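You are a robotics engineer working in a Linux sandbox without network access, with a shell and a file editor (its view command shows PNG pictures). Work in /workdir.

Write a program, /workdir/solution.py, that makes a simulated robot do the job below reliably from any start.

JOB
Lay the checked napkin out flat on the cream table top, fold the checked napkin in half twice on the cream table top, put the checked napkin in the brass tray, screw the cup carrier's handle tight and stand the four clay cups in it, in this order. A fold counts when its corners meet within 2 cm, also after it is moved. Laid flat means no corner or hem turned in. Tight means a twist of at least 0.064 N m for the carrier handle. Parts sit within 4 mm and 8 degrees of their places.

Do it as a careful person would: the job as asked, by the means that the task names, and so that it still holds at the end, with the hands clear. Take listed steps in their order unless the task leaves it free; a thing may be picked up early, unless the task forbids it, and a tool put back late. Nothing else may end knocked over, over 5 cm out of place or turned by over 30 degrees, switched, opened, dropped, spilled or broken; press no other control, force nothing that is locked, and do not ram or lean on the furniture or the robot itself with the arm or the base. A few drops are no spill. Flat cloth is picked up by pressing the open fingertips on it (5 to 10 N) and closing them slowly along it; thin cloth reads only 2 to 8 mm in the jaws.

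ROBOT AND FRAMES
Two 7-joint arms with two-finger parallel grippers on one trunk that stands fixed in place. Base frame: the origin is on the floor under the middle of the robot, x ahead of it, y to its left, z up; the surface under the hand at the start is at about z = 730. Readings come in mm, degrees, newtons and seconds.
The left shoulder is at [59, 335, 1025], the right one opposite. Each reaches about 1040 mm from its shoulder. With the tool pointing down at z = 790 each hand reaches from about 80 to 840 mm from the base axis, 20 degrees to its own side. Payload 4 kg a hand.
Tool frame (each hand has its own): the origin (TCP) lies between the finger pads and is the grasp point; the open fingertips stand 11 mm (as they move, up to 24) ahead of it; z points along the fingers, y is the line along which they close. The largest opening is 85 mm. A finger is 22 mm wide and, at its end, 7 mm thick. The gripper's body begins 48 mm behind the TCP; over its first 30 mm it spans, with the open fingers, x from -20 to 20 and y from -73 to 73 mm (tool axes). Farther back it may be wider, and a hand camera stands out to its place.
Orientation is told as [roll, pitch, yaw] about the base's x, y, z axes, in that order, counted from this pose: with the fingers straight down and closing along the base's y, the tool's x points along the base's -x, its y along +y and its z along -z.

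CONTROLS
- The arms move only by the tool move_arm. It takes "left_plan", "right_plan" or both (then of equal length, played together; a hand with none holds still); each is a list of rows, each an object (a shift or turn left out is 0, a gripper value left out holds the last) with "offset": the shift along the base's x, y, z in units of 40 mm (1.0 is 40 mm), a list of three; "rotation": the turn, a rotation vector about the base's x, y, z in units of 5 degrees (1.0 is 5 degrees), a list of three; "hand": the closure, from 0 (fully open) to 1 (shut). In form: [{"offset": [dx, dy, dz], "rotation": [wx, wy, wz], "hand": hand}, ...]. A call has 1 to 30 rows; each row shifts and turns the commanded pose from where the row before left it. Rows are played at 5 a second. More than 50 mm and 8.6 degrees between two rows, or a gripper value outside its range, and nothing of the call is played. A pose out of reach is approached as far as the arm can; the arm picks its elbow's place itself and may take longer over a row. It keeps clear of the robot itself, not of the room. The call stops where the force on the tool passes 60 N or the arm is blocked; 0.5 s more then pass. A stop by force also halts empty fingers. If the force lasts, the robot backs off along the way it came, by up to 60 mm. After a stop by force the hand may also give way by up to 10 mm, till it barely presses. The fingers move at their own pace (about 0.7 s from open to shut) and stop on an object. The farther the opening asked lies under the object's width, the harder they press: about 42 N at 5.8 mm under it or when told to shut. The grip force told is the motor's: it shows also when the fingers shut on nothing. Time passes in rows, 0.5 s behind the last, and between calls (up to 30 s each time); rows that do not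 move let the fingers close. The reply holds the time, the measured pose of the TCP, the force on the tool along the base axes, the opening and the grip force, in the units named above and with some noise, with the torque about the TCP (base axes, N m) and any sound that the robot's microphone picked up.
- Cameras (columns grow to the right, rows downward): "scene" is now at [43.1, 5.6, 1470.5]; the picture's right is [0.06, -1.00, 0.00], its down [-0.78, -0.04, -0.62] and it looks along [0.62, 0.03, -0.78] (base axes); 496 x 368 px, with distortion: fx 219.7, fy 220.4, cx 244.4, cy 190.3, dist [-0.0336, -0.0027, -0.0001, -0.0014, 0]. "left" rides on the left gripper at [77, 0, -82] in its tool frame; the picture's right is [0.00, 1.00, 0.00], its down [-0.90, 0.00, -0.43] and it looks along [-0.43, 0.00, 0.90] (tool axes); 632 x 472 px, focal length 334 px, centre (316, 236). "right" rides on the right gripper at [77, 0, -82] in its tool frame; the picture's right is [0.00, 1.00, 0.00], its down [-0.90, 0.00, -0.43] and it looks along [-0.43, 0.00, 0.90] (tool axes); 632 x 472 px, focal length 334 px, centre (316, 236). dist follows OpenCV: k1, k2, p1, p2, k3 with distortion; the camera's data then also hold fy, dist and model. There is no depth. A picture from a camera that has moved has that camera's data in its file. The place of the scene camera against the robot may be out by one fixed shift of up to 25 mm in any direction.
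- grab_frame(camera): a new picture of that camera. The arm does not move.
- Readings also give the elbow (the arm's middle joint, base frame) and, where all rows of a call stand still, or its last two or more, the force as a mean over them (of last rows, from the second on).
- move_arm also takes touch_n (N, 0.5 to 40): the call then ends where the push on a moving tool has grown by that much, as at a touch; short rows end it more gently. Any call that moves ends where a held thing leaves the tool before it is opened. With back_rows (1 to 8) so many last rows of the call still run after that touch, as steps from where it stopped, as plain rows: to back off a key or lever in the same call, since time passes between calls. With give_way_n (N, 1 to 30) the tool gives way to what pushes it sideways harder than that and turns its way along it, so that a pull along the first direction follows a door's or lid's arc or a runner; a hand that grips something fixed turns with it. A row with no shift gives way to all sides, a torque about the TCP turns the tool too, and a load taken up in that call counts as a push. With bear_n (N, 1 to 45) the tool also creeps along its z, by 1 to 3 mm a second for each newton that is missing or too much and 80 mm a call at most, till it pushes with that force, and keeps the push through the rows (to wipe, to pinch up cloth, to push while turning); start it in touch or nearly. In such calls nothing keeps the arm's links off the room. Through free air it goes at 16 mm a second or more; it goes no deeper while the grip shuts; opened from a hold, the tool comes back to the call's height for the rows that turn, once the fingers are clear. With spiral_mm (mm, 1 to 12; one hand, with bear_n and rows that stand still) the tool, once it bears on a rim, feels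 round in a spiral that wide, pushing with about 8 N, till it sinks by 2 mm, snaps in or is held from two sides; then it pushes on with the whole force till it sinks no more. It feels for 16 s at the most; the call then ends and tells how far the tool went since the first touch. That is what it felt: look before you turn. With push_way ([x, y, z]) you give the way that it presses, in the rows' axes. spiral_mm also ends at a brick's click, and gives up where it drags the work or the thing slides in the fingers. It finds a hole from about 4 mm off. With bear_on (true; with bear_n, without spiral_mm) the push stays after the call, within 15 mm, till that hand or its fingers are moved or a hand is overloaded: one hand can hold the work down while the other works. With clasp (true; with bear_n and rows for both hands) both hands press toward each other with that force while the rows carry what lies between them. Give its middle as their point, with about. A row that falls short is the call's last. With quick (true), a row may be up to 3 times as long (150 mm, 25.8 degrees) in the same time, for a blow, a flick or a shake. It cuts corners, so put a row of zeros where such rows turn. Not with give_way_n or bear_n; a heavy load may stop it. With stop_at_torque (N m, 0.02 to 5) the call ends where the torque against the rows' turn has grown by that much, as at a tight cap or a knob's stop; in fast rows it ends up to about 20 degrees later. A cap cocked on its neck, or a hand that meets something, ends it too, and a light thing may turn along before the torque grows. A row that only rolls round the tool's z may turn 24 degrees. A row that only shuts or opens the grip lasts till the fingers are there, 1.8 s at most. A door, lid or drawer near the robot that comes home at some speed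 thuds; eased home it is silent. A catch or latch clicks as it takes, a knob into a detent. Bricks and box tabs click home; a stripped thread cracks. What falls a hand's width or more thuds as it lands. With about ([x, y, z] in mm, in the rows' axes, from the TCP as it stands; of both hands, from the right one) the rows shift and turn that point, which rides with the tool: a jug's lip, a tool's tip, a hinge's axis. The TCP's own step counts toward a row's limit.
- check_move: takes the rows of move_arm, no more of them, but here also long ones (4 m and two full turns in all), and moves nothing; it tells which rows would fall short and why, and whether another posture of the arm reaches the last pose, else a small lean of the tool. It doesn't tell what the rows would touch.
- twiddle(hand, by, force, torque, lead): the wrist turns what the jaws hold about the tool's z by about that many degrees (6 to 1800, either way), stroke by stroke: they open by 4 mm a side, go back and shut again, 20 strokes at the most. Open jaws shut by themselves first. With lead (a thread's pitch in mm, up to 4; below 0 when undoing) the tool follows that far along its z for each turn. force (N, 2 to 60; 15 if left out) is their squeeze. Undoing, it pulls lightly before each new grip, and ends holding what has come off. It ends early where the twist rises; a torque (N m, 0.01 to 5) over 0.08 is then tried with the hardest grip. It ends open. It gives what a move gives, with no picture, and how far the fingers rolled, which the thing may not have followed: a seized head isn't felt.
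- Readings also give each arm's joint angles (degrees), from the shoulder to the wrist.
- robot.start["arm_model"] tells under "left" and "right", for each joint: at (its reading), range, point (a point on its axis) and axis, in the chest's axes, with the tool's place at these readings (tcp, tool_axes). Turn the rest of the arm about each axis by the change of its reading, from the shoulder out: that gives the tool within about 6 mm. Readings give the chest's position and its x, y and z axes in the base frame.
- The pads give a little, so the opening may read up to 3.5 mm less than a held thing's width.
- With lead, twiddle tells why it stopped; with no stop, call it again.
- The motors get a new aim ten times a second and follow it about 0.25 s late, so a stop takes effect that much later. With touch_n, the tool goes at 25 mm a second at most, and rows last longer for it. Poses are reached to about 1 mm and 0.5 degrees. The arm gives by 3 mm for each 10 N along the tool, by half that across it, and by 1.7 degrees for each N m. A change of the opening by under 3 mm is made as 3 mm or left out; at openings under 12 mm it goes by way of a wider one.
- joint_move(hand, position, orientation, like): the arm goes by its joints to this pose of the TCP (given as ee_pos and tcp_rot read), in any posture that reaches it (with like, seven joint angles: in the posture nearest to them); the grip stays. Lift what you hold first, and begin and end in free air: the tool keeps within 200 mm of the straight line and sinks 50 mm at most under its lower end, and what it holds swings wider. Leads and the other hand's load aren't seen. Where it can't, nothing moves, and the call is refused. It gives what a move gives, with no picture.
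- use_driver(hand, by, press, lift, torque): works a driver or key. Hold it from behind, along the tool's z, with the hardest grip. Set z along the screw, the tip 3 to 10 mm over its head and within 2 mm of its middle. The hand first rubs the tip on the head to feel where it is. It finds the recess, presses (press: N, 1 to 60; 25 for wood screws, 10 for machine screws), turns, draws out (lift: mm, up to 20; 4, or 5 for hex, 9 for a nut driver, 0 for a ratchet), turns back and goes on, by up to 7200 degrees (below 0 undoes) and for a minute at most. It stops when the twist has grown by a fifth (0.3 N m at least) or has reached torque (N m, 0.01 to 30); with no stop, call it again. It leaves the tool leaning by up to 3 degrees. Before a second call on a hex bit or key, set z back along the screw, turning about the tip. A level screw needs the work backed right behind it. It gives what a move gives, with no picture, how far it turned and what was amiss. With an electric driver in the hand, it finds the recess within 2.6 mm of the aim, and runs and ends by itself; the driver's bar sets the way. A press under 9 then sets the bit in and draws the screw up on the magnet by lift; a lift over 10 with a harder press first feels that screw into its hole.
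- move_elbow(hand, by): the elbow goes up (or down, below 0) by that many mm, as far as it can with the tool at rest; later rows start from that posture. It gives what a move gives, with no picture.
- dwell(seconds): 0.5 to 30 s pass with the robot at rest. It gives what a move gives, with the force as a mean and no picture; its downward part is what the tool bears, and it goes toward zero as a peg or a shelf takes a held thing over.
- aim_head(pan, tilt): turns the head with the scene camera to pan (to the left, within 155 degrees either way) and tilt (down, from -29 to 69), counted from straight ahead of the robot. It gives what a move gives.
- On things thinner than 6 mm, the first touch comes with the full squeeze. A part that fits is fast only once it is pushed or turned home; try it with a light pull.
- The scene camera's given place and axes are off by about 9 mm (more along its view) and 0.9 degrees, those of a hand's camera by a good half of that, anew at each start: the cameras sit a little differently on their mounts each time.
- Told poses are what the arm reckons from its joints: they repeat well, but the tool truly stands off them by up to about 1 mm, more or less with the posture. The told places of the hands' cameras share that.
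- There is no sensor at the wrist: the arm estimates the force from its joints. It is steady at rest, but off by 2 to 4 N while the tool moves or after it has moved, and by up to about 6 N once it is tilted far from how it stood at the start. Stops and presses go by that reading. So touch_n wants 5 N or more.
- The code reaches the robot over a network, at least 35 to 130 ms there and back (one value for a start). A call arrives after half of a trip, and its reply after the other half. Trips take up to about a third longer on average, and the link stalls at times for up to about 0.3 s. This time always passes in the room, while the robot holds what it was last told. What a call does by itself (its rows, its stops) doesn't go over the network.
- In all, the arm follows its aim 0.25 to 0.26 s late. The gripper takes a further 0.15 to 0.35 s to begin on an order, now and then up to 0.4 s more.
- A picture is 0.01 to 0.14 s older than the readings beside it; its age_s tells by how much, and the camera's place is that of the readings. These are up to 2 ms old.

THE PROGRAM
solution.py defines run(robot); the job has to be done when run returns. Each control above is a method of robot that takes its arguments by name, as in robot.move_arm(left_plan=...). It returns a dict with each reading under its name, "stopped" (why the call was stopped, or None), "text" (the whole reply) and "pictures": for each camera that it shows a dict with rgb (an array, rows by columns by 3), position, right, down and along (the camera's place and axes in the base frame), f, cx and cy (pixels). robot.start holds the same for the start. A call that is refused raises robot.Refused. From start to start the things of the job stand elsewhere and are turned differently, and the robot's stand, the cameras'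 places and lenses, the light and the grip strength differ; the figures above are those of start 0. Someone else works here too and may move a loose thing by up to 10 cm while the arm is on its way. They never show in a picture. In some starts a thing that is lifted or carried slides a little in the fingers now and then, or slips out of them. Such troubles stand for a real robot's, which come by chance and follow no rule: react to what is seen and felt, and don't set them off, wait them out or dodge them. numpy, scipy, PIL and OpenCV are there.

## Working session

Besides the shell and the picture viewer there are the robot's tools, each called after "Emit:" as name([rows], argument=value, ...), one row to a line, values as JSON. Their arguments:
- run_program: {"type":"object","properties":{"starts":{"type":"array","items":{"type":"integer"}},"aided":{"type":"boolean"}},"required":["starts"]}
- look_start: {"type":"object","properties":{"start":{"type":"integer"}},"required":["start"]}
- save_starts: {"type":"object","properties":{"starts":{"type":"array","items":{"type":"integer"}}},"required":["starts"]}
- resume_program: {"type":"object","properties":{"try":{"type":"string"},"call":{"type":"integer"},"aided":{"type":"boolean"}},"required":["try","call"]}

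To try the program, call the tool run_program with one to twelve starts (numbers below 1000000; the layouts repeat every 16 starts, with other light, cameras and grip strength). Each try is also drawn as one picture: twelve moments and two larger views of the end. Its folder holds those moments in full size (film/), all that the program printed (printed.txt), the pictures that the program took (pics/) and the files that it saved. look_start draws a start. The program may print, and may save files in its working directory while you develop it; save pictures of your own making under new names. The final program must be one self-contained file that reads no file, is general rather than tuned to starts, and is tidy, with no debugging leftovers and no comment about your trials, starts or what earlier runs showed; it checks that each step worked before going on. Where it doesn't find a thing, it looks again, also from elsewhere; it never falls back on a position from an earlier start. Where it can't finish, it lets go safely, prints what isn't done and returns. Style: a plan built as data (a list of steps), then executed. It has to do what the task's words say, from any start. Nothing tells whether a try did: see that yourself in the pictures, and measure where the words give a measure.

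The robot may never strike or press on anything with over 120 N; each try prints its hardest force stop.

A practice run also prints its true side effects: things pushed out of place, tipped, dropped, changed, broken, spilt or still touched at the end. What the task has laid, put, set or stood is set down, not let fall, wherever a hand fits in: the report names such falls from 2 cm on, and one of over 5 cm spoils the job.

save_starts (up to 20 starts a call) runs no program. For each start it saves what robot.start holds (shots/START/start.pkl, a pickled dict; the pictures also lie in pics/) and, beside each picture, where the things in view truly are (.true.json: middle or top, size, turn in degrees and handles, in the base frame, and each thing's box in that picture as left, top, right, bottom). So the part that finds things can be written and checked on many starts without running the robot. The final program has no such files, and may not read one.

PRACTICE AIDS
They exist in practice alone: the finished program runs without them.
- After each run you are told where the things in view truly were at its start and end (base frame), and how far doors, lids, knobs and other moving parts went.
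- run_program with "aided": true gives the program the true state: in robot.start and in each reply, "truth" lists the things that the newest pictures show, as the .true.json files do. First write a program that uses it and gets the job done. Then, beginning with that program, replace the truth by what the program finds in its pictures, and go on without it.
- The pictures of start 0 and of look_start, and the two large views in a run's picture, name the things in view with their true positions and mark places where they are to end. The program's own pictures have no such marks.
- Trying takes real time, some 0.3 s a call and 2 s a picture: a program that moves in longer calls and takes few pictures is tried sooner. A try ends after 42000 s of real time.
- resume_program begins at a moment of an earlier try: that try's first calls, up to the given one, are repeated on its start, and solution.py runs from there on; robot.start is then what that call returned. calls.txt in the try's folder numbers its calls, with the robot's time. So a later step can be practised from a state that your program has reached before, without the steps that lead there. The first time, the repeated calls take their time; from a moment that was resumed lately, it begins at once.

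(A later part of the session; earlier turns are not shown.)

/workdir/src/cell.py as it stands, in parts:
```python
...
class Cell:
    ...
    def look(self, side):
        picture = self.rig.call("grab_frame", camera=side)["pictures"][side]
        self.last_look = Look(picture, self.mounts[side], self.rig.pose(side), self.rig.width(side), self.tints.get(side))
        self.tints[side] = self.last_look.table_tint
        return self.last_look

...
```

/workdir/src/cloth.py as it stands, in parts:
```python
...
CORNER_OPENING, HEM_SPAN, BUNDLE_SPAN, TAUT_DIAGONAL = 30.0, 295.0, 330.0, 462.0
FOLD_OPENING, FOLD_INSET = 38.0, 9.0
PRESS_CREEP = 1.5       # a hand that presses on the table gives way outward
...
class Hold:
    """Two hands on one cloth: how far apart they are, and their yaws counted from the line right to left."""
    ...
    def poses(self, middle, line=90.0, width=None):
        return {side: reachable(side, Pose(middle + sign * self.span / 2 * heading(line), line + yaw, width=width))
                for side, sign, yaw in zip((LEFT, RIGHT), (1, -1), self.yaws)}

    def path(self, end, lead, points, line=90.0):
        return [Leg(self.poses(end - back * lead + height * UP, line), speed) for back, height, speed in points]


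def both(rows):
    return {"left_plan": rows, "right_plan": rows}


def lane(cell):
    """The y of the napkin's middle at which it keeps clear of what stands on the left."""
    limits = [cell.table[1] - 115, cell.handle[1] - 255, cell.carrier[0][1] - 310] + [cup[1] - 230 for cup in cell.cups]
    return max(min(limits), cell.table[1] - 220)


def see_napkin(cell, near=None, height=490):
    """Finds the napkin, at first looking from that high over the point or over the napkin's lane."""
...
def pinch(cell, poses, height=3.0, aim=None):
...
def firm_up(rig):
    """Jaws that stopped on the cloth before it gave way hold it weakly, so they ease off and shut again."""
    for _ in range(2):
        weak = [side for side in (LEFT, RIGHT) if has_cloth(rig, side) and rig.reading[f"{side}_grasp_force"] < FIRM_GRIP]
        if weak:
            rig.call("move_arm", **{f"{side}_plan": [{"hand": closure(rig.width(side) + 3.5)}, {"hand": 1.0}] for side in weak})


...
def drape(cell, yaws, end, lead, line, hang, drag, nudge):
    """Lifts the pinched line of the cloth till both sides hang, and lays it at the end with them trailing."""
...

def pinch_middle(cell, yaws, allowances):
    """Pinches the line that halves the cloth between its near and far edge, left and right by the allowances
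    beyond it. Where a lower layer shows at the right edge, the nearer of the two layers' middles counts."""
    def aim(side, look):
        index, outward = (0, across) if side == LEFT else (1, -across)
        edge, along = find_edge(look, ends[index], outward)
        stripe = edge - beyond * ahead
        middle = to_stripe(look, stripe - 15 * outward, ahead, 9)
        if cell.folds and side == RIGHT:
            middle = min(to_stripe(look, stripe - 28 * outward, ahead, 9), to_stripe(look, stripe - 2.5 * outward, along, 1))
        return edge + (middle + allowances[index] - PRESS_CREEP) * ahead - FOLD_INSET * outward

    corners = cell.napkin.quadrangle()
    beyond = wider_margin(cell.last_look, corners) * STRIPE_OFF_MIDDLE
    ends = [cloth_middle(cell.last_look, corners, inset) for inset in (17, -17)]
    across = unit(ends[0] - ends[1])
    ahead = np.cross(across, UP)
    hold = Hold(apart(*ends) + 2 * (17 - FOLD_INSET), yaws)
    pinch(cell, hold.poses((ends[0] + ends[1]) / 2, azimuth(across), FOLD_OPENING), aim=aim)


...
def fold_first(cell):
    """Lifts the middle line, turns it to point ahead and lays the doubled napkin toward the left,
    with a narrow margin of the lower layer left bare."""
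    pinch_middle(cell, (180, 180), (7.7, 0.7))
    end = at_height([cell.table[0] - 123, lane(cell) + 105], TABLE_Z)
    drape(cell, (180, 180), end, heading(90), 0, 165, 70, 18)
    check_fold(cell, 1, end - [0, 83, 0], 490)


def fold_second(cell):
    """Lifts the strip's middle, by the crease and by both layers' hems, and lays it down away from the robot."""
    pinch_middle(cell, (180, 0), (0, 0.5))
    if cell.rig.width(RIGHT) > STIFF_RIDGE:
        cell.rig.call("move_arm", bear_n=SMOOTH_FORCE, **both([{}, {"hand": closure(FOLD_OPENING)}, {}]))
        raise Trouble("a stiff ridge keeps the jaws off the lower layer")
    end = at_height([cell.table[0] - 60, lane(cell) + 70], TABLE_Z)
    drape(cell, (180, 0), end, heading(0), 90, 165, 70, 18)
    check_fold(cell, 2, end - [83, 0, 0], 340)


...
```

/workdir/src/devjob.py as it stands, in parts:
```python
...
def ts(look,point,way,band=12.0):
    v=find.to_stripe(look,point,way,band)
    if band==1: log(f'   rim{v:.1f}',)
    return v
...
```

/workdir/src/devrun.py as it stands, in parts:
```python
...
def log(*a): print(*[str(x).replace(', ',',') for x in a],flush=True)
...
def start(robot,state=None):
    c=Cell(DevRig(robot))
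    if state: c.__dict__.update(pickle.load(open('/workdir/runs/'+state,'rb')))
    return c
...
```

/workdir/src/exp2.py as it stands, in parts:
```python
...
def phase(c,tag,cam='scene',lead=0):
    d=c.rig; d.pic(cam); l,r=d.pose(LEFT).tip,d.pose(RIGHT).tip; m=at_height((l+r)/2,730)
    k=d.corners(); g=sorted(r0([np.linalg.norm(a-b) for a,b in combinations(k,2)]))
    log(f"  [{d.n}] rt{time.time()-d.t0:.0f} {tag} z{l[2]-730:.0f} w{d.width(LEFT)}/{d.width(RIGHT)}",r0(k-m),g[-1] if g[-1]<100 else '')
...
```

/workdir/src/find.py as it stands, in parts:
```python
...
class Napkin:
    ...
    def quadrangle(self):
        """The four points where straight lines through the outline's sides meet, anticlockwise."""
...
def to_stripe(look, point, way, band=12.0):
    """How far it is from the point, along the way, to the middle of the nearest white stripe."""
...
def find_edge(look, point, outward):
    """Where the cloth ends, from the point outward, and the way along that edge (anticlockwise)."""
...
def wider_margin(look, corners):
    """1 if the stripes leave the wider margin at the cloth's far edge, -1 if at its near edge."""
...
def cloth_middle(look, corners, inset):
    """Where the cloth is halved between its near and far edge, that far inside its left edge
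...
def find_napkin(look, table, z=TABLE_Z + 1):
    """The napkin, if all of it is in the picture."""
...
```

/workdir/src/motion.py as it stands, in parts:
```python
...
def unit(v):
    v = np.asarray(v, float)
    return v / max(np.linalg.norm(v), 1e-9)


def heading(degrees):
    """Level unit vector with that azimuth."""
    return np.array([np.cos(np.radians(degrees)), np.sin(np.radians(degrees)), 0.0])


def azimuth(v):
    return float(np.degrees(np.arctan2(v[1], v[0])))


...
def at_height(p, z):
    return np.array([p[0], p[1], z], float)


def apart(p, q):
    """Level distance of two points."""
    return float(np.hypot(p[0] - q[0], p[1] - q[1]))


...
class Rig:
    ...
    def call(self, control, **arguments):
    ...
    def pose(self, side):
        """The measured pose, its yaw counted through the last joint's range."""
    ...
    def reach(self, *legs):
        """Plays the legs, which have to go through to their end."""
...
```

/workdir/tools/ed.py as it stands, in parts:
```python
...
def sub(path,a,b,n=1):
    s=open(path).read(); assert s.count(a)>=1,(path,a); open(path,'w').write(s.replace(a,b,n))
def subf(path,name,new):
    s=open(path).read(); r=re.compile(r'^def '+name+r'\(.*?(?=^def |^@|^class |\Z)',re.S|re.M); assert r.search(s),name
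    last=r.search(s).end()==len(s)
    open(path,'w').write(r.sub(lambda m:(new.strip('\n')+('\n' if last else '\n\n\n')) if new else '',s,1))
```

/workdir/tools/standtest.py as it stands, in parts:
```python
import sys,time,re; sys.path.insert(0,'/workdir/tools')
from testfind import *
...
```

```bash
cd /workdir; for s in 300 307 312 325; do echo == $s; grep -v '^$' runs/070_start$s/printed.txt | cut -c1-260 | tail -22; done; cat tools/shots.py tools/close.py; cat src/dev2.py
```

```text
== 300
   pinch l[-2,27] y204 l0  r[-21,-150] y133 l0  50.5:3.1,7,6/2.9,8,8 52.4:2.3,33,1/2.1,33,2
   laid 1 332 rt950
[29] nap 0.38 s[68,374,207,296] b[2,5,18,0] | 0.39
   pinch l[-107,-27] y157 l0  r[-6,-300] y245 l0  83.1:2.1,4,6/2.3,5,8 84.8:1.6,33,-0/2.1,32,2
   laid -1 297 rt1217
[42] nap 0.92 s[318,328,316,321] b[1,6,2,1] tips 459/444 | 0.94 diag 469/453 [[32,66,7],[-293,59,6],[-299,-266,1],[28,-260,2]]
[50] nap 0.96 s[326,331,322,327] b[0,5,0,1] tips 462/460 | 0.97 diag 472/468 [[34,66,5],[-298,63,5],[-299,-268,1],[34,-267,2]]
[50] t=111 rt=1272 done lay_flat
   aim l[4.0,4.7] at[1.0,-1.0,1.3] r[-2.0,0.6] at[-0.5,-0.1,2.1]
   pinch l[-129,51] y270 l0  r[-131,-260] y270 l0  23.7:2.1,27,10/2.1,7,8 25.4:2.1,27,10/2.1,33,1
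[62] nap 0.49 s[341,159,333,161] b[2,10,1,1] | top-bot far[1,0][9,15,4] near[2,3][10,-2,0] len 336/335
   rim-10.3
   aim l[-2.3,-1.2] at[1.6,-1.8,1.7] r[-11.2,-1.0] at[1.3,1.5,2.7]
   pinch l[-123,-12] y272 l0  r[-118,-154] y92 l0  51.2:2.3,31,8/2.9,10,9 52.9:2.3,31,8/2.3,33,2
[73] nap 0.25 s[167,165,170,166] b[2,4,3,1] | GAP 19 [[0,-3,11,1],[1,1,-1,1],[3,7,-5,5],[2,-4,-5,6]]
[73] t=165 rt=1713 done fold_second
[81] nap 0.25 s[167,164,170,166] b[2,4,3,1] | GAP 19 [[0,-3,11,1],[1,1,-1,1],[3,7,-5,5],[2,-4,-5,6]]
   pinch l[-42,26] y268 l18  r[-47,-111] y88 l16  91.4:2.1,33,3/2.3,33,4
[90] nap 0.25 s[170,158,164,184] b[10,2,3,11] | GAP 38 [[1,-3,4,5],[0,-8,15,6],[3,16,-14,6],[2,-4,-6,7]]
[90] t=204 rt=1887 done put_in_tray
The job is done.
elbow room 156
== 307
   pinch l[-199,-116] y176 l0  r[-8,-340] y276 l0  84.2:1.6,5,8/2.5,5,8 86.6:0.9,32,-1/1.9,32,0
   laid -1 297 rt1278
[40] nap 0.94 s[317,325,328,325] b[0,4,1,5] tips 464/443 | 0.94 diag 474/453 [[40,60,9],[-293,51,2],[-292,-279,10],[30,-267,1]]
[48] nap 0.97 s[328,332,331,328] b[1,5,1,4] tips 465/460 | 0.99 diag 474/471 [[38,60,6],[-299,57,2],[-295,-278,7],[36,-274,1]]
[56] nap 0.97 s[327,329,330,328] b[0,5,0,4] tips 461/462 | 0.98 diag 471/472 [[35,59,6],[-301,59,2],[-296,-276,7],[34,-274,1]]
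[56] t=128 rt=1376 done lay_flat
   aim l[5.8,3.2] at[1.7,-1.3,1.6] r[-0.2,-1.6] at[0.1,0.0,2.2]
   pinch l[-133,47] y270 l0  r[-132,-263] y270 l0  41.1:2.8,4,9/2.5,4,9 43.1:1.9,33,0/1.9,33,1
[68] nap 0.49 s[340,167,329,163] b[5,11,0,3] | top-bot far[1,0][8,13,5] near[2,3][11,-5,4] len 337/334
   rim-1.1
   aim l[-1.1,-0.3] at[1.8,-2.1,2.1] r[-2.1,0.3] at[0.3,0.8,2.8]
   pinch l[-124,-7] y271 l0  r[-121,-154] y91 l0  70.4:8.7,4,10/2.8,12,9 76.6:2.8,7,0/2.5,32,2 78.2:2.5,32,0/2.5,33,2
[80] nap 0.25 s[174,164,166,170] b[7,1,3,1] | GAP 18 [[0,8,-6,1],[1,-2,2,1],[2,-8,3,2],[3,2,0,7]]
[80] t=190 rt=1888 done fold_second
[88] nap 0.25 s[174,164,166,171] b[8,1,2,2] | GAP 18 [[0,8,-6,1],[1,-2,2,1],[2,-8,3,2],[3,2,0,7]]
   pinch l[-43,26] y268 l17  r[-47,-110] y88 l16  15.4:1.9,33,4/1.6,33,3
[97] nap 0.26 s[151,163,200,188] b[3,4,1,15] | top-bot far[0,3][-4,10,1] near[2,1][-1,-5,-1] len 179/164
Could not put the napkin in the tray: its edges do not meet.
[100] nap 0.26 s[152,160,197,179] b[3,3,0,6] | top-bot far[0,3][-4,10,1] near[2,1][-1,-5,-1] len 179/164
Could not lay the napkin out flat: the napkin cannot be found.
Not done: lay the napkin out flat; fold the napkin in half; fold the napkin in half again; draw the tray up.
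elbow room 163
== 312
   pinch l[40,39] y45 l0  r[-257,-18] y145 l0  20.8:2.3,3,8/2.3,3,6 23.1:1.5,33,2/1.5,33,-1
   laid -1 295 rt1661
[57] nap 0.84 s[329,255,317,322] b[4,5,4,2] | 0.85
   pinch l[22,-242] y140 l6  r[-279,-264] y227 l0  53.7:1.9,3,8/2.3,6,7 55.7:1.5,32,3/1.9,33,-0
   laid 1 295 rt1882
[69] nap 0.96 s[327,322,327,335] b[4,1,1,6] tips 453/465 | 0.96 diag 472/458 [[49,-278,7],[-278,-267,11],[-276,64,3],[54,49,1]]
[77] nap 0.98 s[331,328,329,333] b[3,1,0,3] tips 463/465 | 0.98 diag 470/469 [[50,-278,6],[-282,-269,11],[-274,63,3],[59,53,1]]
[77] t=186 rt=1918 done lay_flat
   aim l[5.9,3.2] at[1.5,-0.6,1.8] r[0.2,-0.8] at[1.0,1.0,1.7]
   pinch l[-107,46] y268 l0  r[-116,-266] y268 l0  99.0:2.3,8,8/2.3,4,10 1.0:1.9,33,0/1.9,32,-2
[89] nap 0.50 s[340,167,330,163] b[3,7,2,1] | top-bot far[2,3][6,16,-2] near[1,0][8,-2,7] len 336/334
   rim-6.5
   aim l[-1.3,2.2] at[1.4,-1.0,2.0] r[-7.5,-1.6] at[0.4,1.4,2.4]
   pinch l[-123,-8] y270 l0  r[-123,-155] y90 l0  28.6:3.0,4,8/2.7,16,10 30.7:2.3,33,1/2.3,33,-1
[100] nap 0.26 s[169,163,169,178] b[9,1,2,6] | GAP 28 [[3,-3,12,1],[2,-8,4,2],[1,0,-6,4],[0,10,-10,12]]
[100] t=248 rt=2304 done fold_second
[108] nap 0.26 s[168,162,169,178] b[8,0,3,6] | GAP 28 [[3,-3,12,1],[2,-8,4,2],[1,0,-6,4],[0,10,-10,12]]
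   pinch l[-46,25] y269 l16  r[-48,-110] y89 l16  74.1:1.9,33,4/2.7,33,6
[117] nap 0.26 s[174,161,164,186] b[16,2,3,4] | GAP 36 [[3,-7,15,6],[2,-11,8,8],[1,5,-10,9],[0,14,-12,16]]
[117] t=287 rt=2648 done put_in_tray
The job is done.
elbow room 226
== 325
[39] nap 0.87 s[311,323,295,317] b[2,6,5,2] tips 433/452 | 0.88
   pinch l[1,28] y227 l0  r[17,-269] y135 l12  4.7:1.7,32,6/2.0,32,8
   laid 1 294 rt1332
[50] nap 0.95 s[321,325,327,332] b[3,3,3,5] tips 453/462 | 0.96 diag 472/463 [[-273,66,1],[-279,-269,1],[50,-278,8],[53,53,5]]
[58] nap 0.97 s[326,330,329,332] b[3,1,3,3] tips 462/462 | 0.98 diag 473/471 [[-273,65,1],[-283,-271,2],[52,-279,7],[57,55,5]]
[58] t=133 rt=1386 done lay_flat
   aim l[4.9,2.5] at[1.6,-2.4,2.1] r[-1.5,-1.2] at[0.4,0.4,1.8]
   pinch l[-108,49] y269 l0  r[-114,-264] y269 l0  45.2:2.9,9,10/2.9,8,10 47.1:2.0,31,1/2.0,31,-1
[70] nap 0.48 s[337,167,329,154] b[4,6,6,1] | top-bot far[3,0][-4,-14,2] near[2,1][-6,8,-5] len 334/336
   rim-5.0
   aim l[-2.8,-5.1] at[1.8,-1.2,2.4] r[-6.0,-2.4] at[1.7,1.5,2.4]
   pinch l[-121,-11] y270 l0  r[-120,-153] y90 l0  73.2:2.9,10,7/3.2,8,7 74.9:2.3,32,3/2.3,32,2
[81] nap 0.25 s[167,160,170,169] b[6,2,5,8] | GAP 25 [[0,-2,-2,1],[1,-3,-2,2],[3,-2,12,2],[2,7,-10,10]]
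[81] t=188 rt=1852 done fold_second
[89] nap 0.25 s[167,161,170,169] b[6,2,6,8] | GAP 25 [[0,-2,-2,1],[1,-3,-2,2],[3,-2,12,2],[2,7,-10,10]]
   pinch l[-42,25] y267 l18  r[-48,-108] y87 l16  14.4:2.0,32,6/1.7,31,5
[100] nap 0.33 s[156,193,218,263] b[0,7,29,23] | 0.34
Could not put the napkin in the tray: its edges do not meet.
[103] nap 0.33 s[159,190,217,266] b[1,8,26,22] | 0.34
Could not lay the napkin out flat: the napkin cannot be found.
Not done: lay the napkin out flat; fold the napkin in half; fold the napkin in half again; draw the tray up.
elbow room 164
import sys,glob,pickle,cv2,numpy as np
# usage: shots.py cols width [crop=x0,y0,x1,y1] run:n,n ...
cols,w=int(sys.argv[1]),int(sys.argv[2]); ims=[]; crop=None
for a in sys.argv[3:]:
    if a.startswith('crop='): crop=[int(v) for v in a[5:].split(',')]; continue
    run,_,ns=a.partition(':'); run=glob.glob(f'/workdir/runs/{run}*')[0]
    for f in ([glob.glob(f'{run}/shots/{int(n):03d}_*')[0] for n in ns.split(',')] if ns else sorted(glob.glob(run+'/shots/*'))):
        im=pickle.load(open(f,'rb'))['pic']['rgb'][...,::-1]
        if crop: im=im[crop[1]:crop[3],crop[0]:crop[2]]
        h=int(w*im.shape[0]/im.shape[1]) if not ims else ims[0].shape[0]
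        im=cv2.resize((255*(im/255)**.8).astype('u1'),(w,h),interpolation=cv2.INTER_CUBIC if w>im.shape[1] else cv2.INTER_AREA)
        cv2.putText(im,run.split('/')[-1][:3]+' '+f.split('/')[-1][:-4],(4,14),0,.45,(0,255,255),1); ims.append(im)
while len(ims)%cols: ims.append(ims[0]*0)
cv2.imwrite('/workdir/viz/a.png',np.vstack([np.hstack(ims[i:i+cols]) for i in range(0,len(ims),cols)]))
import sys,glob,pickle,cv2,numpy as np
sys.path.insert(0,'/workdir/src')
from find import *
# usage: close.py cols half scale state z run:n ...  rectified view round the fingertip (up = camera side), 10 mm ticks
cols,half,sc=int(sys.argv[1]),int(sys.argv[2]),float(sys.argv[3]); st=pickle.load(open('/workdir/runs/'+sys.argv[4],'rb')); z=float(sys.argv[5]); ims=[]
class R: pass
def load(f):
    s=pickle.load(open(f,'rb')); r=R(); r.start=s['reading']; rig=Rig(r); cam=s['cam']
    return Look(s['pic'],st['mounts'][cam],rig.pose(cam),rig.width(cam),st['tints'].get(cam)),rig.pose(cam),s
if __name__=='__main__':
  for a in sys.argv[6:]:
    run,_,ns=a.partition(':'); run=glob.glob(f'/workdir/runs/{run}*')[0]
    for n in ns.split(','):
        look,pose,s=load(glob.glob(f'{run}/shots/{int(n):03d}_*')[0])
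        g=np.arange(-half,half,1/sc); P=at_height(pose.tip,z)+g[:,None,None]*heading(pose.yaw)+g[None,:,None]*heading(pose.yaw+90)
        im=(255*(np.nan_to_num(sample(look.rgb,look.project(P)))/255)**.7).astype('u1')[...,::-1].copy()
        for t in range(-half//10*10,half,10):
            p=int((t+half)*sc); cv2.line(im,(0,p),(12,p),(255,0,0),1); cv2.putText(im,str(-t),(14,p+4),0,.4,(255,0,0),1); cv2.line(im,(p,0),(p,12 if t else 40),(255,0,0),1)
        cv2.putText(im,f"{run.split('/')[-1][:3]}:{n} {np.round(pose.tip,1)}",(50,28),0,.45,(0,255,255),1); ims.append(im)
  while len(ims)%cols: ims.append(ims[0]*0)
  cv2.imwrite('/workdir/viz/a.png',np.vstack([np.hstack(ims[i:i+cols]) for i in range(0,len(ims),cols)]))
"""Development rig: logs calls, saves pictures with truth."""
import json, os, time, pickle
import numpy as np
from motion import *
def startno(): return int(os.getcwd().split('start')[-1].split('_')[0])
class DevRig(Rig):
    def __init__(s,robot):
        super().__init__(robot); s.n=0; s.maxelbow=0; s.tw=[]; s.grips=[]; s.truth={}; s.t0=time.time(); s.take(robot.start)
        if 'left_ee_pos' not in s.reading: s.call('dwell',seconds=0.5)
    def take(s,r):
        by={}
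        for t in r.get('truth') or []: by.setdefault(t['name'],[]).append(t)
        s.truth.update(by)
    def call(s,control,**k):
        r=super().call(control,**k); s.n+=1; s.take(r)
        if s.n>4: s.maxelbow=max(s.maxelbow,s.reading['left_elbow'][1])
        if control=='move_arm' and any(p[-1].get('hand')==1.0 and len(p)<3 for q,p in k.items() if q.endswith('_plan')): s.grips.append(f"{r['time_s']%100:.1f}:"+'/'.join(f"{r[a+'_width']},{r[a+'_grasp_force']:.0f},{r[a+'_wrist_force'][2]:.0f}" for a in(LEFT,RIGHT)))
        if control=='twiddle': s.tw.append(round(r['fingers rolled']))
        if r.get('stopped') and 'as was asked' not in r['stopped'] and 'torque asked' not in r['stopped']: print('  stopped:',r['stopped'][:150])
        for cam,p in r.get('pictures',{}).items():
            os.makedirs('shots',exist_ok=True)
            pickle.dump({'pic':p,'cam':cam,'truth':r.get('truth'),'reading':{k:v for k,v in s.reading.items() if k not in('pictures','text','truth','arm_model')}},open(f'shots/{s.n:03d}_{cam}.pkl','wb'))
        return r
    def move(s,*legs,**k):
        st=super().move(*legs,**k)
        off=max(np.linalg.norm(s.pose(a).tip-g.tip) for a,g in legs[-1].goals.items())
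        if st and 'left the tool' in st: print('  SLIP at',[np.round(s.pose(a).tip).tolist() for a in legs[-1].goals],s.n)
        elif off>10 and not k: print('  SHORT by',round(off),[l[:300] for l in s.reading['text'].split('\n') if not l.startswith(('left_','right_','chest','head','time_s','truth'))][:3],[np.round(s.pose(a).tip).tolist() for a in(LEFT,RIGHT)],s.reading['left_joint angles'])
        return st
    def pic(s,cam): return s.call('grab_frame',camera=cam)['pictures'][cam]
    def thing(s,name): return s.truth[name][0]
    def corners(s): return np.array(s.thing('checked napkin')['own_corners'])
    def show(s,tag,arms=(LEFT,RIGHT),nap=True):
        o=f"[{s.n}] t={s.reading['time_s']} rt={time.time()-s.t0:.0f} {tag}:"
        for a in arms:
            p=s.pose(a); r=s.reading
            o+=f" {a[0].upper()}{np.round(p.tip).astype(int).tolist()} y{p.yaw:.0f} l{np.linalg.norm(p.lean):.0f} w{r[a+'_width']} F{np.round(r[a+'_wrist_force']).astype(int).tolist()} j3={r[a+'_joint angles'][2]:.0f} ey={r[a+'_elbow'][1]:.0f}"
        if nap: o+=f" nap{s.corners().astype(int).tolist()} {s.thing('checked napkin')['lies_open']}"
        print(o.replace(', ',','))
```

```bash
cd /workdir; ls runs/070_start300/shots runs/070_start300/film runs/070_start307/shots; python3 tools/shots.py 4 440 crop=120,20,520,400 070_start300:73,90 070_start307:80,97 070_start312:100,117 070_start325:81,100
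```

```text
runs/070_start300/film:
00_0s.png
01_17s.png
02_37s.png
03_50s.png
04_67s.png
05_89s.png
06_100s.png
07_124s.png
08_143s.png
09_161s.png
10_193s.png
11_204s.png

runs/070_start300/shots:
004_right.pkl
006_left.pkl
008_left.pkl
010_right.pkl
012_right.pkl
016_right.pkl
018_right.pkl
029_right.pkl
031_right.pkl
042_right.pkl
044_right.pkl
050_right.pkl
052_right.pkl
053_left.pkl
062_right.pkl
064_right.pkl
065_left.pkl
073_right.pkl
075_right.pkl
077_right.pkl
081_right.pkl
083_right.pkl
090_right.pkl

runs/070_start307/shots:
004_right.pkl
006_left.pkl
008_right.pkl
010_right.pkl
014_right.pkl
016_right.pkl
027_right.pkl
029_right.pkl
040_right.pkl
042_right.pkl
048_right.pkl
050_right.pkl
056_right.pkl
058_right.pkl
059_left.pkl
068_right.pkl
070_right.pkl
071_left.pkl
080_right.pkl
082_right.pkl
084_right.pkl
088_right.pkl
090_right.pkl
097_right.pkl
100_right.pkl
102_right.pkl
104_right.pkl
108_right.pkl
110_right.pkl
112_right.pkl
114_right.pkl
116_right.pkl
```

View /workdir/viz/a.png

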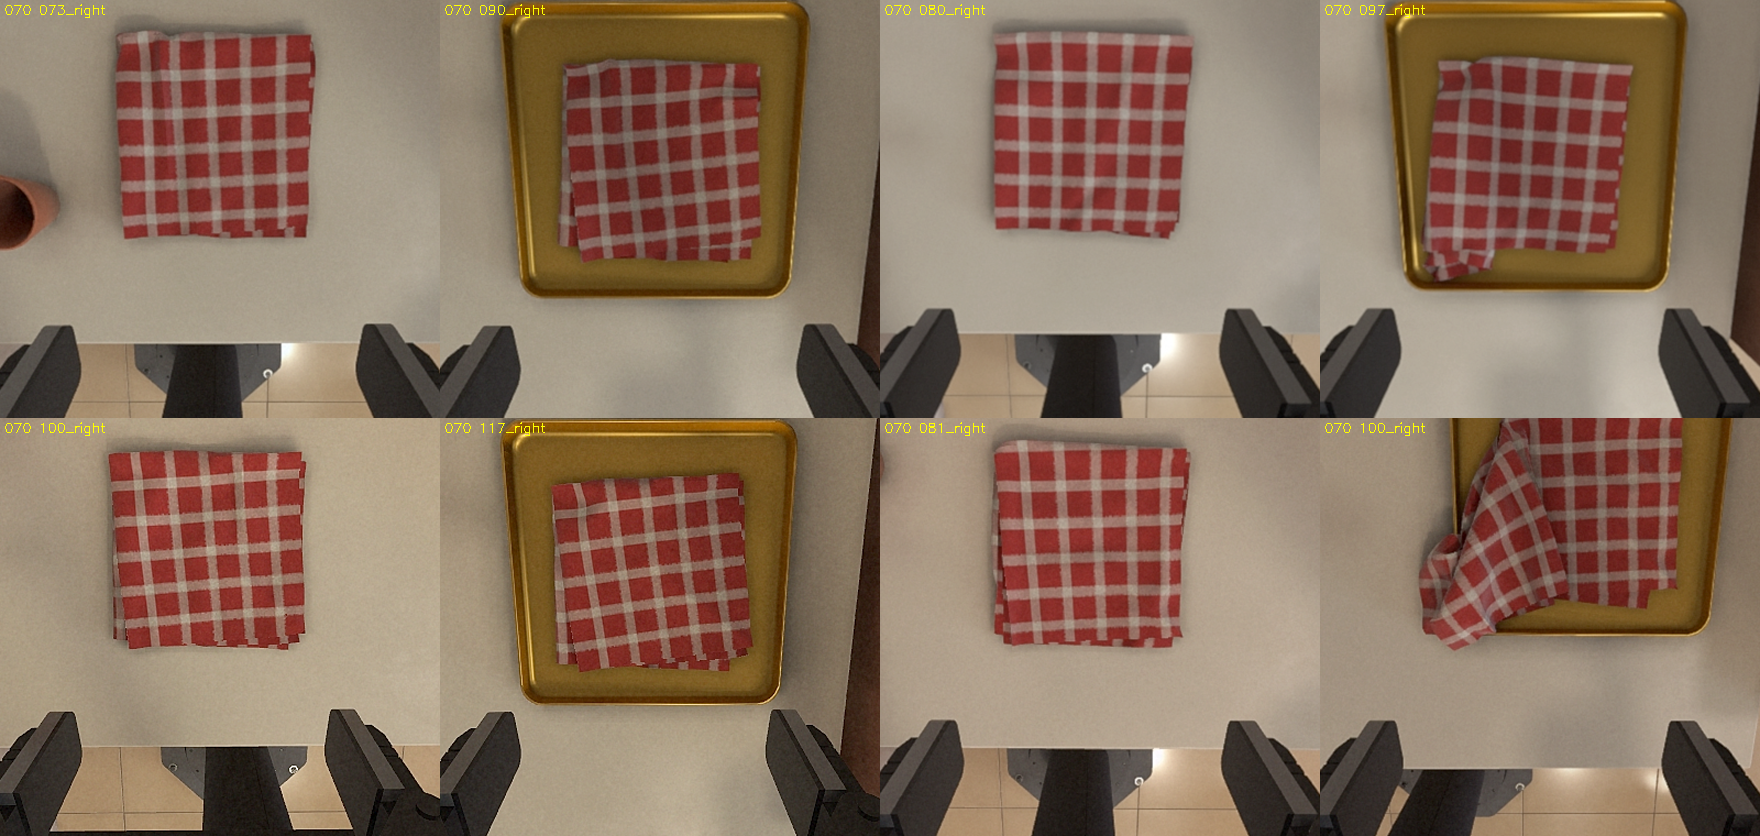

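```bash
cd /workdir; for r in 029 030 031 032 033 034; do for d in runs/${r}_*; do echo == $d; grep -v '^$' $d/printed.txt | cut -c1-230 | tail -9; done; done; cat src/exp2.py; python3 tools/folds.py 028 029 030 031 041 043 047 048 051 052 053 055 056 057 058 065 067 069 070 2>&1 | cut -c1-200
```

```text
== runs/029_start5
{'op': 38,'f': 7}
  before [[177,-76,9],[171,-84,1],[-168,-83,1],[-158,-85,5]]
  [6] rt104 pinched z2 w2.8/2.8 [[158,-73,9],[157,-77,1],[-157,-80,1],[-141,-86,5]] 
  [11] rt166 hang z195 w2.8/2.4 [[22,-74,37],[11,-75,34],[3,-78,34],[-3,-89,53]] 33
  [13] rt210 laid z7 w2.8/2.8 [[-153,-77,1],[-159,-75,5],[-160,-78,6],[-141,-88,8]] 22
  [15] rt228 released z59 w22.0/22.8 [[-152,-77,1],[-158,-75,5],[-159,-78,6],[-140,-88,8]] 22
[17] t=166 rt=236 nap 0.26 sides[174,164,166,173] blunt[8,2,1,6] box[176,177] | 0.26 [[-213,-122,1],[-219,-120,5],[-220,-123,6],[-201,-133,8]] gaps[3,7,9,18,22,22]
== runs/030_start5
{'op': 24,'f': 7}
  before [[176,-76,9],[170,-84,1],[-169,-83,1],[-159,-85,5]]
  [6] rt126 pinched z2 w2.4/2.1 [[166,-75,7],[161,-83,1],[-159,-87,1],[-149,-88,5]] 
  [11] rt258 hang z196 w2.4/2.1 [[10,-79,31],[0,-85,33],[-12,-87,32],[-18,-90,47]] 34
  [13] rt363 laid z8 w2.4/2.1 [[-156,-81,1],[-158,-84,4],[-158,-89,4],[-148,-92,7]] 15
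  [15] rt381 released z59 w22.4/22.0 [[-157,-81,1],[-159,-84,4],[-159,-89,4],[-149,-92,7]] 15
[17] t=168 rt=389 nap 0.25 sides[165,166,171,171] blunt[2,3,2,5] box[172,175] | 0.26 [[-217,-126,1],[-219,-129,4],[-219,-134,4],[-209,-137,7]] gaps[5,5,9,11,13,15]
== runs/031_start5
  File "<frozen runpy>", line 88, in _run_code
  File "solution.py", line 10, in run
    d.reach(Leg(hold.poses(at_height(mid,770),line),speed=200)); d.pic(RIGHT); d.pic(LEFT)
    ~~~~~~~^^^^^^^^^^^^^^^^^^^^^^^^^^^^^^^^^^^^^^^^^^^^^^^^^^^^
  File "/workdir/src/motion.py", line 227, in reach
    raise Trouble(f"the {side} hand fell short of {np.round(goal.tip).tolist()}")
motion.Trouble: the left hand fell short of [540.0, 6.0, 770.0]
== runs/032_start5
{'op': 36,'ins': 5,'lean': 6}
  before [[-160,-79,1],[-162,-82,4],[-162,-87,4],[-152,-90,7]]
  [6] rt111 pinched z3 w2.4/3.1 [[-151,-87,1],[-146,-95,5],[-144,-100,4],[-133,-102,7]] 24
  [11] rt283 hang z190 w2.1/2.8 [[3,-84,31],[-5,-96,42],[-6,-104,48],[-13,-105,59]] 38
  [14] rt428 released z60 w22.0/22.0 [[-148,-89,2],[-141,-98,4],[-139,-106,3],[-129,-107,6]] 26
== runs/033_start5
{'op': 26,'ins': 17,'lean': 0}
  before [[-148,-80,1],[-150,-83,4],[-150,-88,4],[-140,-91,7]]
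  [6] rt176 pinched z3 w3.1/5.6 [[-145,-80,1],[-146,-82,6],[-144,-86,5],[-133,-89,7]] 16
  [11] rt244 hang z190 w2.8/3.1 [[4,-83,29],[-3,-85,35],[-4,-88,46],[-9,-90,59]] 33
  [14] rt323 released z60 w21.7/22.0 [[-153,-82,3],[-150,-84,8],[-143,-88,4],[-131,-90,7]] 24
== runs/034_start5
{'op': 30,'ins': 4,'lean': 16}
  before [[-161,-79,1],[-163,-82,4],[-163,-87,4],[-153,-90,7]]
  [6] rt51 pinched z3 w2.1/3.1 [[-158,-82,1],[-156,-86,6],[-155,-91,5],[-143,-94,7]] 20
  [11] rt134 hang z190 w2.1/2.4 [[7,-85,29],[1,-93,35],[-11,-97,37],[-16,-99,49]] 34
  [14] rt200 released z60 w22.0/22.4 [[-150,-87,1],[-148,-92,5],[-149,-97,5],[-137,-99,8]] 19
from devrun import *
def runno(): return int(os.getcwd().split('/')[-1].split('_')[0])
def phase(c,tag,cam='scene',lead=0):
    d=c.rig; d.pic(cam); l,r=d.pose(LEFT).tip,d.pose(RIGHT).tip; m=at_height((l+r)/2,730)
    k=d.corners(); g=sorted(r0([np.linalg.norm(a-b) for a,b in combinations(k,2)]))
    log(f"  [{d.n}] rt{time.time()-d.t0:.0f} {tag} z{l[2]-730:.0f} w{d.width(LEFT)}/{d.width(RIGHT)}",r0(k-m),g[-1] if g[-1]<100 else '')
def strip_points(c,allow=3,inl=12,inr=12):
    corners=c.napkin.quadrangle(); along=unit(corners[2]-corners[3]); across=np.cross(UP,along)
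    left=cloth_middle(c.last_look,corners,17)+(17-inl)*across-allow*along
    width=(corners[2:]-corners[:2]).mean(0)@across
    return left,left-(width-inl-inr)*across
def do_pinch(c,poses,force=7,height=3,rows=None):
    over=lambda mm:{s:p.but(tip=at_height(p.tip,730+mm)) for s,p in poses.items()}
    c.travel(over(60)); c.rig.reach(Leg(over(height),speed=140))
    c.rig.call('move_arm',bear_n=force,**{f'{s}_plan':rows or [{},{},{'hand':1.},{}] for s in poses})
028_start5:037 flat 0.93 far-left 0 s 13.4
028_start5:047 flat 0.96 far-left 0 s 2.8
028_start5:057 strip far [1, 0] [6, 8, 8] near [2, 3] [10, -2, 4]
028_start5:066 PACKET 22 0:[2,-2,1] 1:[-4,4,5] 2:[-8,4,6] 3:[10,-6,8]
028_start5:083 PACKET 54 1:[-1,-2,7] 2:[2,-3,7] 0:[-21,21,9] 3:[19,-16,9]
029_start5:001 strip far [1, 0] [6, 8, 8] near [2, 3] [10, -2, 4]
029_start5:013 PACKET 22 0:[0,2,1] 1:[-6,4,5] 2:[-7,2,6] 3:[12,-8,8]
030_start5:001 strip far [1, 0] [6, 8, 8] near [2, 3] [10, -2, 4]
030_start5:005 strip far [1, 0] [5, 8, 6] near [2, 3] [10, -1, 4]
030_start5:013 PACKET 15 0:[-1,6,1] 1:[-3,2,4] 2:[-3,-2,4] 3:[7,-6,7]
031_start5:001 strip far [1, 0] [6, 8, 8] near [2, 3] [10, -2, 4]
041_start16:036 flat 0.94 far-left 0 s 15.6
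041_start16:046 flat 0.96 far-left 0 s 9.2
041_start16:056 strip far [1, 0] [8, 9, 7] near [2, 3] [6, 7, 4]
043_start16:001 flat 0.96 far-left 0 s 9.2
043_start16:022 strip far [1, 0] [-10, -6, 8] near [2, 3] [-7, 1, 6]
043_start16:031 PACKET 27 0:[6,-7,1] 1:[-12,13,3] 2:[7,-6,5] 3:[-2,0,10]
047_start1:040 flat 0.95 far-left 0 s 12.7
047_start1:052 strip far [1, 0] [10, 1, 5] near [2, 3] [9, -4, 5]
048_start16:001 strip far [1, 0] [8, 9, 7] near [2, 3] [6, 7, 4]
048_start16:012 PACKET 30 0:[-6,11,1] 2:[6,-14,2] 1:[-10,11,6] 3:[12,-9,8]
048_start16:029 PACKET 33 0:[-8,12,5] 2:[6,-13,7] 1:[-9,13,9] 3:[12,-12,13]
051_start16:001 strip far [1, 0] [8, 9, 7] near [2, 3] [6, 7, 4]
051_start16:006 strip far [1, 0] [7, 9, 8] near [2, 3] [6, 6, 4]
051_start16:008 strip far [1, 0] [6, 8, 7] near [2, 3] [5, 6, 4]
051_start16:010 strip far [1, 0] [6, 8, 7] near [2, 3] [6, 6, 4]
051_start16:017 PACKET 23 0:[12,-7,1] 1:[-6,6,1] 2:[-6,0,5] 3:[0,2,10]
052_start16:001 strip far [1, 0] [8, 9, 7] near [2, 3] [6, 7, 4]
052_start16:013 PACKET 22 0:[12,-8,1] 1:[-6,4,1] 2:[-7,0,5] 3:[0,2,11]
053_start16:001 strip far [1, 0] [8, 9, 7] near [2, 3] [6, 7, 4]
053_start16:011 PACKET 32 1:[10,4,7] 2:[-12,0,7] 0:[16,-5,15] 3:[-15,0,18]
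053_start16:012 PACKET 32 1:[10,4,7] 2:[-12,0,8] 0:[16,-5,15] 3:[-14,1,19]
053_start16:014 PACKET 28 0:[17,-6,1] 1:[-3,4,1] 2:[-10,0,5] 3:[-5,3,11]
053_start16:018 PACKET 24 0:[14,-8,1] 1:[-5,4,1] 2:[-8,1,5] 3:[0,3,11]
055_start16:001 strip far [1, 0] [8, 9, 7] near [2, 3] [6, 7, 4]
055_start16:011 PACKET 33 2:[-12,1,7] 0:[16,-3,8] 3:[-14,10,9] 1:[10,-9,14]
055_start16:012 PACKET 32 0:[16,-4,8] 2:[-12,2,8] 3:[-13,10,10] 1:[10,-8,14]
055_start16:014 PACKET 27 0:[12,-4,1] 1:[5,-7,5] 2:[-7,1,7] 3:[-9,11,8]
055_start16:018 PACKET 22 0:[2,-6,1] 1:[2,-9,5] 2:[-3,2,10] 3:[-2,12,12]
056_start1:001 flat 0.95 far-left 0 s 12.7
056_start1:012 strip far [1, 0] [6, 4, 4] near [2, 3] [6, 9, 2]
056_start1:023 PACKET 12 0:[1,1,1] 1:[-2,3,1] 2:[-3,-3,5] 3:[5,0,10]
056_start1:040 PACKET 14 0:[-1,-2,5] 1:[-2,0,7] 2:[-4,-2,12] 3:[6,2,16]
057_start130:039 flat 0.94 far-left 0 s 15.6
057_start130:051 flat 0.96 far-left 0 s 10.6
057_start130:062 strip far [1, 0] [-3, -1, 5] near [2, 3] [0, 13, 1]
057_start130:074 PACKET 52 2:[-8,17,1] 3:[8,25,4] 1:[13,-27,5] 0:[-13,-16,12]
057_start130:142 flat 0.96 far-left 0 s 4.9
057_start130:154 flat 0.95 far-left 0 s 4.2
057_start130:166 strip far [1, 0] [-6, -4, 3] near [2, 3] [0, 14, 2]
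057_start130:177 PACKET 23 0:[1,0,1] 1:[-3,4,4] 2:[4,-12,9] 3:[-3,8,14]
057_start130:194 PACKET 25 0:[-2,2,5] 1:[-8,9,5] 2:[4,-12,9] 3:[7,1,18]
057_start130:202 PACKET 25 0:[-2,2,5] 1:[-7,10,5] 2:[3,-13,9] 3:[7,1,18]
057_start139:039 flat 0.94 far-left 0 s 9.9
057_start139:048 flat 0.94 far-left 0 s 9.2
057_start139:060 flat 0.94 far-left 0 s 8.5
057_start139:069 flat 0.95 far-left 0 s 9.2
057_start139:077 flat 0.93 far-left 0 s 9.9
058_start1:001 flat 0.95 far-left 0 s 12.7
058_start1:012 strip far [1, 0] [9, 16, 1] near [2, 3] [7, 13, 2]
058_start1:023 PACKET 21 0:[-4,6,1] 1:[1,-8,1] 2:[1,-9,8] 3:[1,12,8]
065_start1:001 strip far [1, 0] [9, 16, 1] near [2, 3] [7, 13, 2]
065_start1:012 PACKET 21 0:[-2,9,1] 1:[-6,4,2] 2:[0,-12,4] 3:[8,-2,9]
067_start1:001 strip far [1, 0] [4, 16, 3] near [2, 3] [5, 13, 3]
067_start1:012 PACKET 17 0:[4,4,1] 1:[-2,-4,1] 2:[-2,-9,6] 3:[0,8,8]
069_start202:041 flat 0.93 far-left 0 s 52.3
069_start202:053 flat 0.95 far-left 0 s 9.9
069_start202:061 flat 0.97 far-left 0 s 4.2
069_start202:080 strip far [0, 1] [-7, -14, 6] near [2, 3] [10, 3, 3]
069_start202:091 PACKET 22 0:[7,0,1] 1:[8,-8,1] 2:[-12,2,2] 3:[-3,6,6]
069_start202:108 PACKET 19 0:[3,0,5] 1:[8,-8,5] 2:[-7,2,5] 3:[-3,6,9]
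069_start202:116 PACKET 19 0:[3,0,5] 1:[8,-8,5] 2:[-7,2,5] 3:[-3,6,9]
069_start217:056 flat 0.96 far-left 0 s 3.5
069_start217:068 strip far [1, 0] [4, 16, 6] near [2, 3] [6, 15, 1]
069_start217:079 PACKET 23 0:[3,3,1] 1:[4,-9,1] 2:[-6,-7,5] 3:[-2,12,7]
069_start217:096 PACKET 21 0:[1,6,5] 1:[3,-7,5] 2:[-2,-10,10] 3:[-1,11,11]
069_start217:104 PACKET 20 0:[1,6,5] 1:[3,-7,5] 2:[-3,-9,10] 3:[-2,11,11]
070_start300:042 flat 0.94 far-left 0 s 11.3
070_start300:050 flat 0.97 far-left 0 s 2.8
070_start300:062 strip far [1, 0] [9, 15, 4] near [3, 2] [-10, 2, 0]
070_start300:073 PACKET 19 0:[-3,11,1] 1:[1,-1,1] 3:[7,-5,5] 2:[-4,-5,6]
070_start300:090 PACKET 38 1:[-3,4,5] 0:[-8,15,6] 3:[16,-14,6] 2:[-4,-6,7]
070_start307:040 flat 0.94 far-left 0 s 14.8
070_start307:048 flat 0.99 far-left 0 s 2.1
070_start307:056 flat 0.98 far-left 0 s -0.7
070_start307:068 strip far [1, 0] [8, 13, 5] near [2, 3] [11, -5, 4]
070_start307:080 PACKET 18 0:[8,-6,1] 1:[-2,2,1] 2:[-8,3,2] 3:[2,0,7]
070_start312:069 flat 0.96 far-left 3 s -9.9
070_start312:077 flat 0.98 far-left 3 s -0.7
070_start312:089 strip far [3, 2] [-6, -16, 2] near [1, 0] [8, -2, 7]
070_start312:100 PACKET 28 3:[-3,12,1] 2:[-8,4,2] 1:[0,-6,4] 0:[10,-10,12]
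070_start312:117 PACKET 36 3:[-7,15,6] 2:[-11,8,8] 1:[5,-10,9] 0:[14,-12,16]
070_start325:050 flat 0.96 far-left 3 s -6.4
070_start325:058 flat 0.98 far-left 3 s -1.4
070_start325:070 strip far [3, 0] [-4, -14, 2] near [1, 2] [6, -8, 5]
070_start325:081 PACKET 25 0:[-2,-2,1] 1:[-3,-2,2] 3:[-2,12,2] 2:[7,-10,10]
```

```bash
cd /workdir
cat tools/ed.py; cat solution.py; ls runs/066_start1/states
python3 - <<'E'
import sys; sys.path.insert(0,'/workdir/tools')
from ed import *
p='/workdir/src/cloth.py'
subf(p,'pinch_middle','''def pinch_middle(cell, yaws, allowances, insets):
    """Pinches the line that halves the cloth between its near and far edge: left and right by the allowances
    beyond it, and by the insets inside the edges."""
    def aim(side, look):
        index, outward = (0, across) if side == LEFT else (1, -across)
        edge, along = find_edge(look, ends[index], outward)
        stripe = edge - beyond * ahead
        middle = to_stripe(look, stripe - 15 * outward, ahead, 9)
        if cell.folds and side == RIGHT:
            middle = (to_stripe(look, stripe - 28 * outward, ahead, 9) + to_stripe(look, stripe - 5 * outward, along, 3)) / 2
        return edge + (middle + allowances[index] - PRESS_CREEP) * ahead - insets[index] * outward

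    corners = cell.napkin.quadrangle()
    beyond = wider_margin(cell.last_look, corners) * STRIPE_OFF_MIDDLE
    ends = [cloth_middle(cell.last_look, corners, inset) for inset in (17, -17)]
    across = unit(ends[0] - ends[1])
    ahead = np.cross(across, UP)
    hold = Hold(apart(*ends) + 2 * 17 - sum(insets), yaws)
    pinch(cell, hold.poses((ends[0] + ends[1] + (insets[1] - insets[0]) * across) / 2, azimuth(across), FOLD_OPENING), aim=aim)
''')
sub(p,'pinch_middle(cell, (180, 180), (7.7, 0.7))','pinch_middle(cell, (180, 180), (8.4, 9.2), (9, 9))')
sub(p,'pinch_middle(cell, (180, 0), (0, 0.5))','pinch_middle(cell, (180, 0), (0, 0.5), (9, 16))')
sub(p,'FOLD_OPENING, FOLD_INSET = 38.0, 9.0','FOLD_OPENING = 38.0')
sub(p,"drape(cell, (180, 0), end, heading(0), 90, 165, 70, 18)","drape(cell, (180, 0), end, heading(0), 90, 165, 70, 0)")
sub('/workdir/src/devjob.py',"if band==1: log(f'   rim{v:.1f}',)","if band in (3,9): log(f'   band{band} {v:.1f}',)")
E
cat > solution.py <<'E'
import sys; sys.path.insert(0,'/workdir/src')
from devjob import *
from exp2 import phase
def run(robot):
    c=start(robot,'066_start1/states/037.pkl'); d=c.rig; c.folds=1
    c.napkin=find_napkin(c.look(RIGHT),c.table,732)
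    pinch_middle(c,(180,0),(0,.5),(9,16)); phase(c,'pinched')
    end=at_height([c.table[0]-60,lane(c)+70],730); lead=heading(0)
    l,r=d.pose(LEFT).tip,d.pose(RIGHT).tip; hold=Hold(apart(l,r)-1,(180,0))
    def lay(end):
        l,r=d.pose(LEFT).tip,d.pose(RIGHT).tip
        d.reach(Leg(hold.poses(at_height((l+r)/2,890),azimuth(l-r)),speed=200))
        d.reach(*hold.path(end,lead,[(235,195,240),(235,165,100),(124,119,200),(45,30,200),(0,7,110)]))
    lay(end); phase(c,'laid',RIGHT)
    d.reach(Leg(hold.poses(end+7*UP,90,24),rows=2),Leg(hold.poses(end+7*UP),rows=2),Leg(hold.poses(end+55*UP)))
    d.call('dwell',seconds=3); phase(c,'released',RIGHT); d.pic(LEFT)
    d.reach(Leg(hold.poses(end+55*UP,90,34)),Leg(hold.poses(end+6*UP),speed=140)); d.pic(RIGHT)
    d.call('move_arm',**both([{'hand':1.0}])); firm_up(d); phase(c,'regripped',RIGHT); log(d.grips)
    lay(end); 
    d.reach(Leg(hold.poses(end+7*UP,90,22),rows=2),Leg(hold.poses(end+7*UP),rows=2),*hold.path(end,lead,[(-18,8,50),(-21,60,240)]))
    see_napkin(c,end-[83,0,0],340)
E
```

```text
import re
def sub(path,a,b,n=1):
    s=open(path).read(); assert s.count(a)>=1,(path,a); open(path,'w').write(s.replace(a,b,n))
def subf(path,name,new):
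    s=open(path).read(); r=re.compile(r'^def '+name+r'\(.*?(?=^def |^@|^class |\Z)',re.S|re.M); assert r.search(s),name
    last=r.search(s).end()==len(s)
    open(path,'w').write(r.sub(lambda m:(new.strip('\n')+('\n' if last else '\n\n\n')) if new else '',s,1))
import sys; sys.path.insert(0,'/workdir/src')
from devjob import *
def run(robot): go(start(robot),last='put_in_tray')
009.pkl
017.pkl
025.pkl
037.pkl
```

Emit:
resume_program(try="066_start1", call=77, aided=true)

```text
start 1: the program ran to its end; ended at 200 s after 25 calls; force stops 0; side effects: none; picture: runs/071_start1/film.png
truly, at the start (base frame, mm): checked napkin middle [676.0, -50.0, 746.0], its own corners [[720.0, 58.0, 738.0], [650.0, -24.0, 730.0], [648.0, -169.0, 757.0], [760.0, -65.0, 732.0]], 19% lying open; cream table top top [670.0, 10.0, 730.0], turned -90.0 degrees; tea tray top [555.0, -289.0, 734.0], turned -81.0 degrees; cup carrier middle [465.0, 384.0, 753.0], turned 96.0 degrees; clay tea cup middle [615.0, 265.0, 762.0], turned -154.0 degrees; clay tea cup middle [611.0, 405.0, 762.0], turned 141.0 degrees; clay tea cup middle [710.0, 442.0, 762.0], turned -91.0 degrees; clay tea cup middle [715.0, 275.0, 762.0], turned -89.0 degrees; carrier handle middle [674.0, 161.0, 793.0], turned -57.0 degrees; brass tray middle [555.0, -289.0, 741.0], turned -81.0 degrees
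truly, at the end (base frame, mm): checked napkin middle [545.0, -34.0, 734.0], its own corners [[461.0, -107.0, 731.0], [460.0, -119.0, 731.0], [462.0, -122.0, 737.0], [463.0, -100.0, 739.0]], 26% lying open; cream table top top [670.0, 10.0, 730.0], turned -90.0 degrees; tea tray top [854.0, -335.0, 734.0], turned -90.0 degrees; cup carrier middle [465.0, 384.0, 753.0], turned 96.0 degrees; clay tea cup middle [615.0, 265.0, 762.0], turned -154.0 degrees; clay tea cup middle [611.0, 405.0, 762.0], turned 141.0 degrees; clay tea cup middle [710.0, 442.0, 762.0], turned -91.0 degrees; clay tea cup middle [715.0, 275.0, 762.0], turned -89.0 degrees; carrier handle middle [674.0, 161.0, 793.0], turned -57.0 degrees; carrier leaflet middle [863.0, 215.0, 863.0], turned -88.0 degrees
truly, parts that move: microwave turntable turns from 0 (shut) to 90 (open) degrees: 0 at the start, 0 to 0 on the way, 0 at the end; microwave door turns from 0 (shut) to 100 (open) degrees: 0 at the start, 0 to 0 on the way, 0 at the end
   band9 -0.4
   band9 1.0
   band3 -4.2
   band9 0.8
   aim l[-0.7,-1.6] at[1.6,-0.9,2.0] r[-2.6,-1.4] at[3.3,1.3,2.2]
   pinch l[-125,-11] y270 l0  r[-124,-151] y90 l0  72.5:2.4,34,8/3.2,8,11 74.3:2.4,34,8/2.4,34,-0
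  [9] rt333 pinched z2 w2.4/2.4 [[153,-71,5],[151,-84,4],[-148,-87,4],[-144,-72,7]] 
  [12] rt524 laid z8 w2.4/2.4 [[-146,-73,1],[-149,-84,1],[-151,-89,5],[-151,-70,7]] 19
  [15] rt573 released z54 w24.3/24.3 [[-145,-73,1],[-147,-84,1],[-150,-89,6],[-149,-70,7]] 19
  [20] rt616 regripped z6 w2.4/2.4 [[-147,-72,1],[-149,-84,1],[-149,-90,5],[-148,-71,8]] 19
['88.2:2.4,34,0/2.4,34,2']
```

```bash
cd /workdir; ls runs/071_start1/shots; python3 tools/shots.py 3 600 071:3,4,12,15,16,18,20,25
```

```text
001_right.pkl
003_right.pkl
004_left.pkl
009_scene.pkl
012_right.pkl
015_right.pkl
016_left.pkl
018_right.pkl
020_right.pkl
025_right.pkl
```

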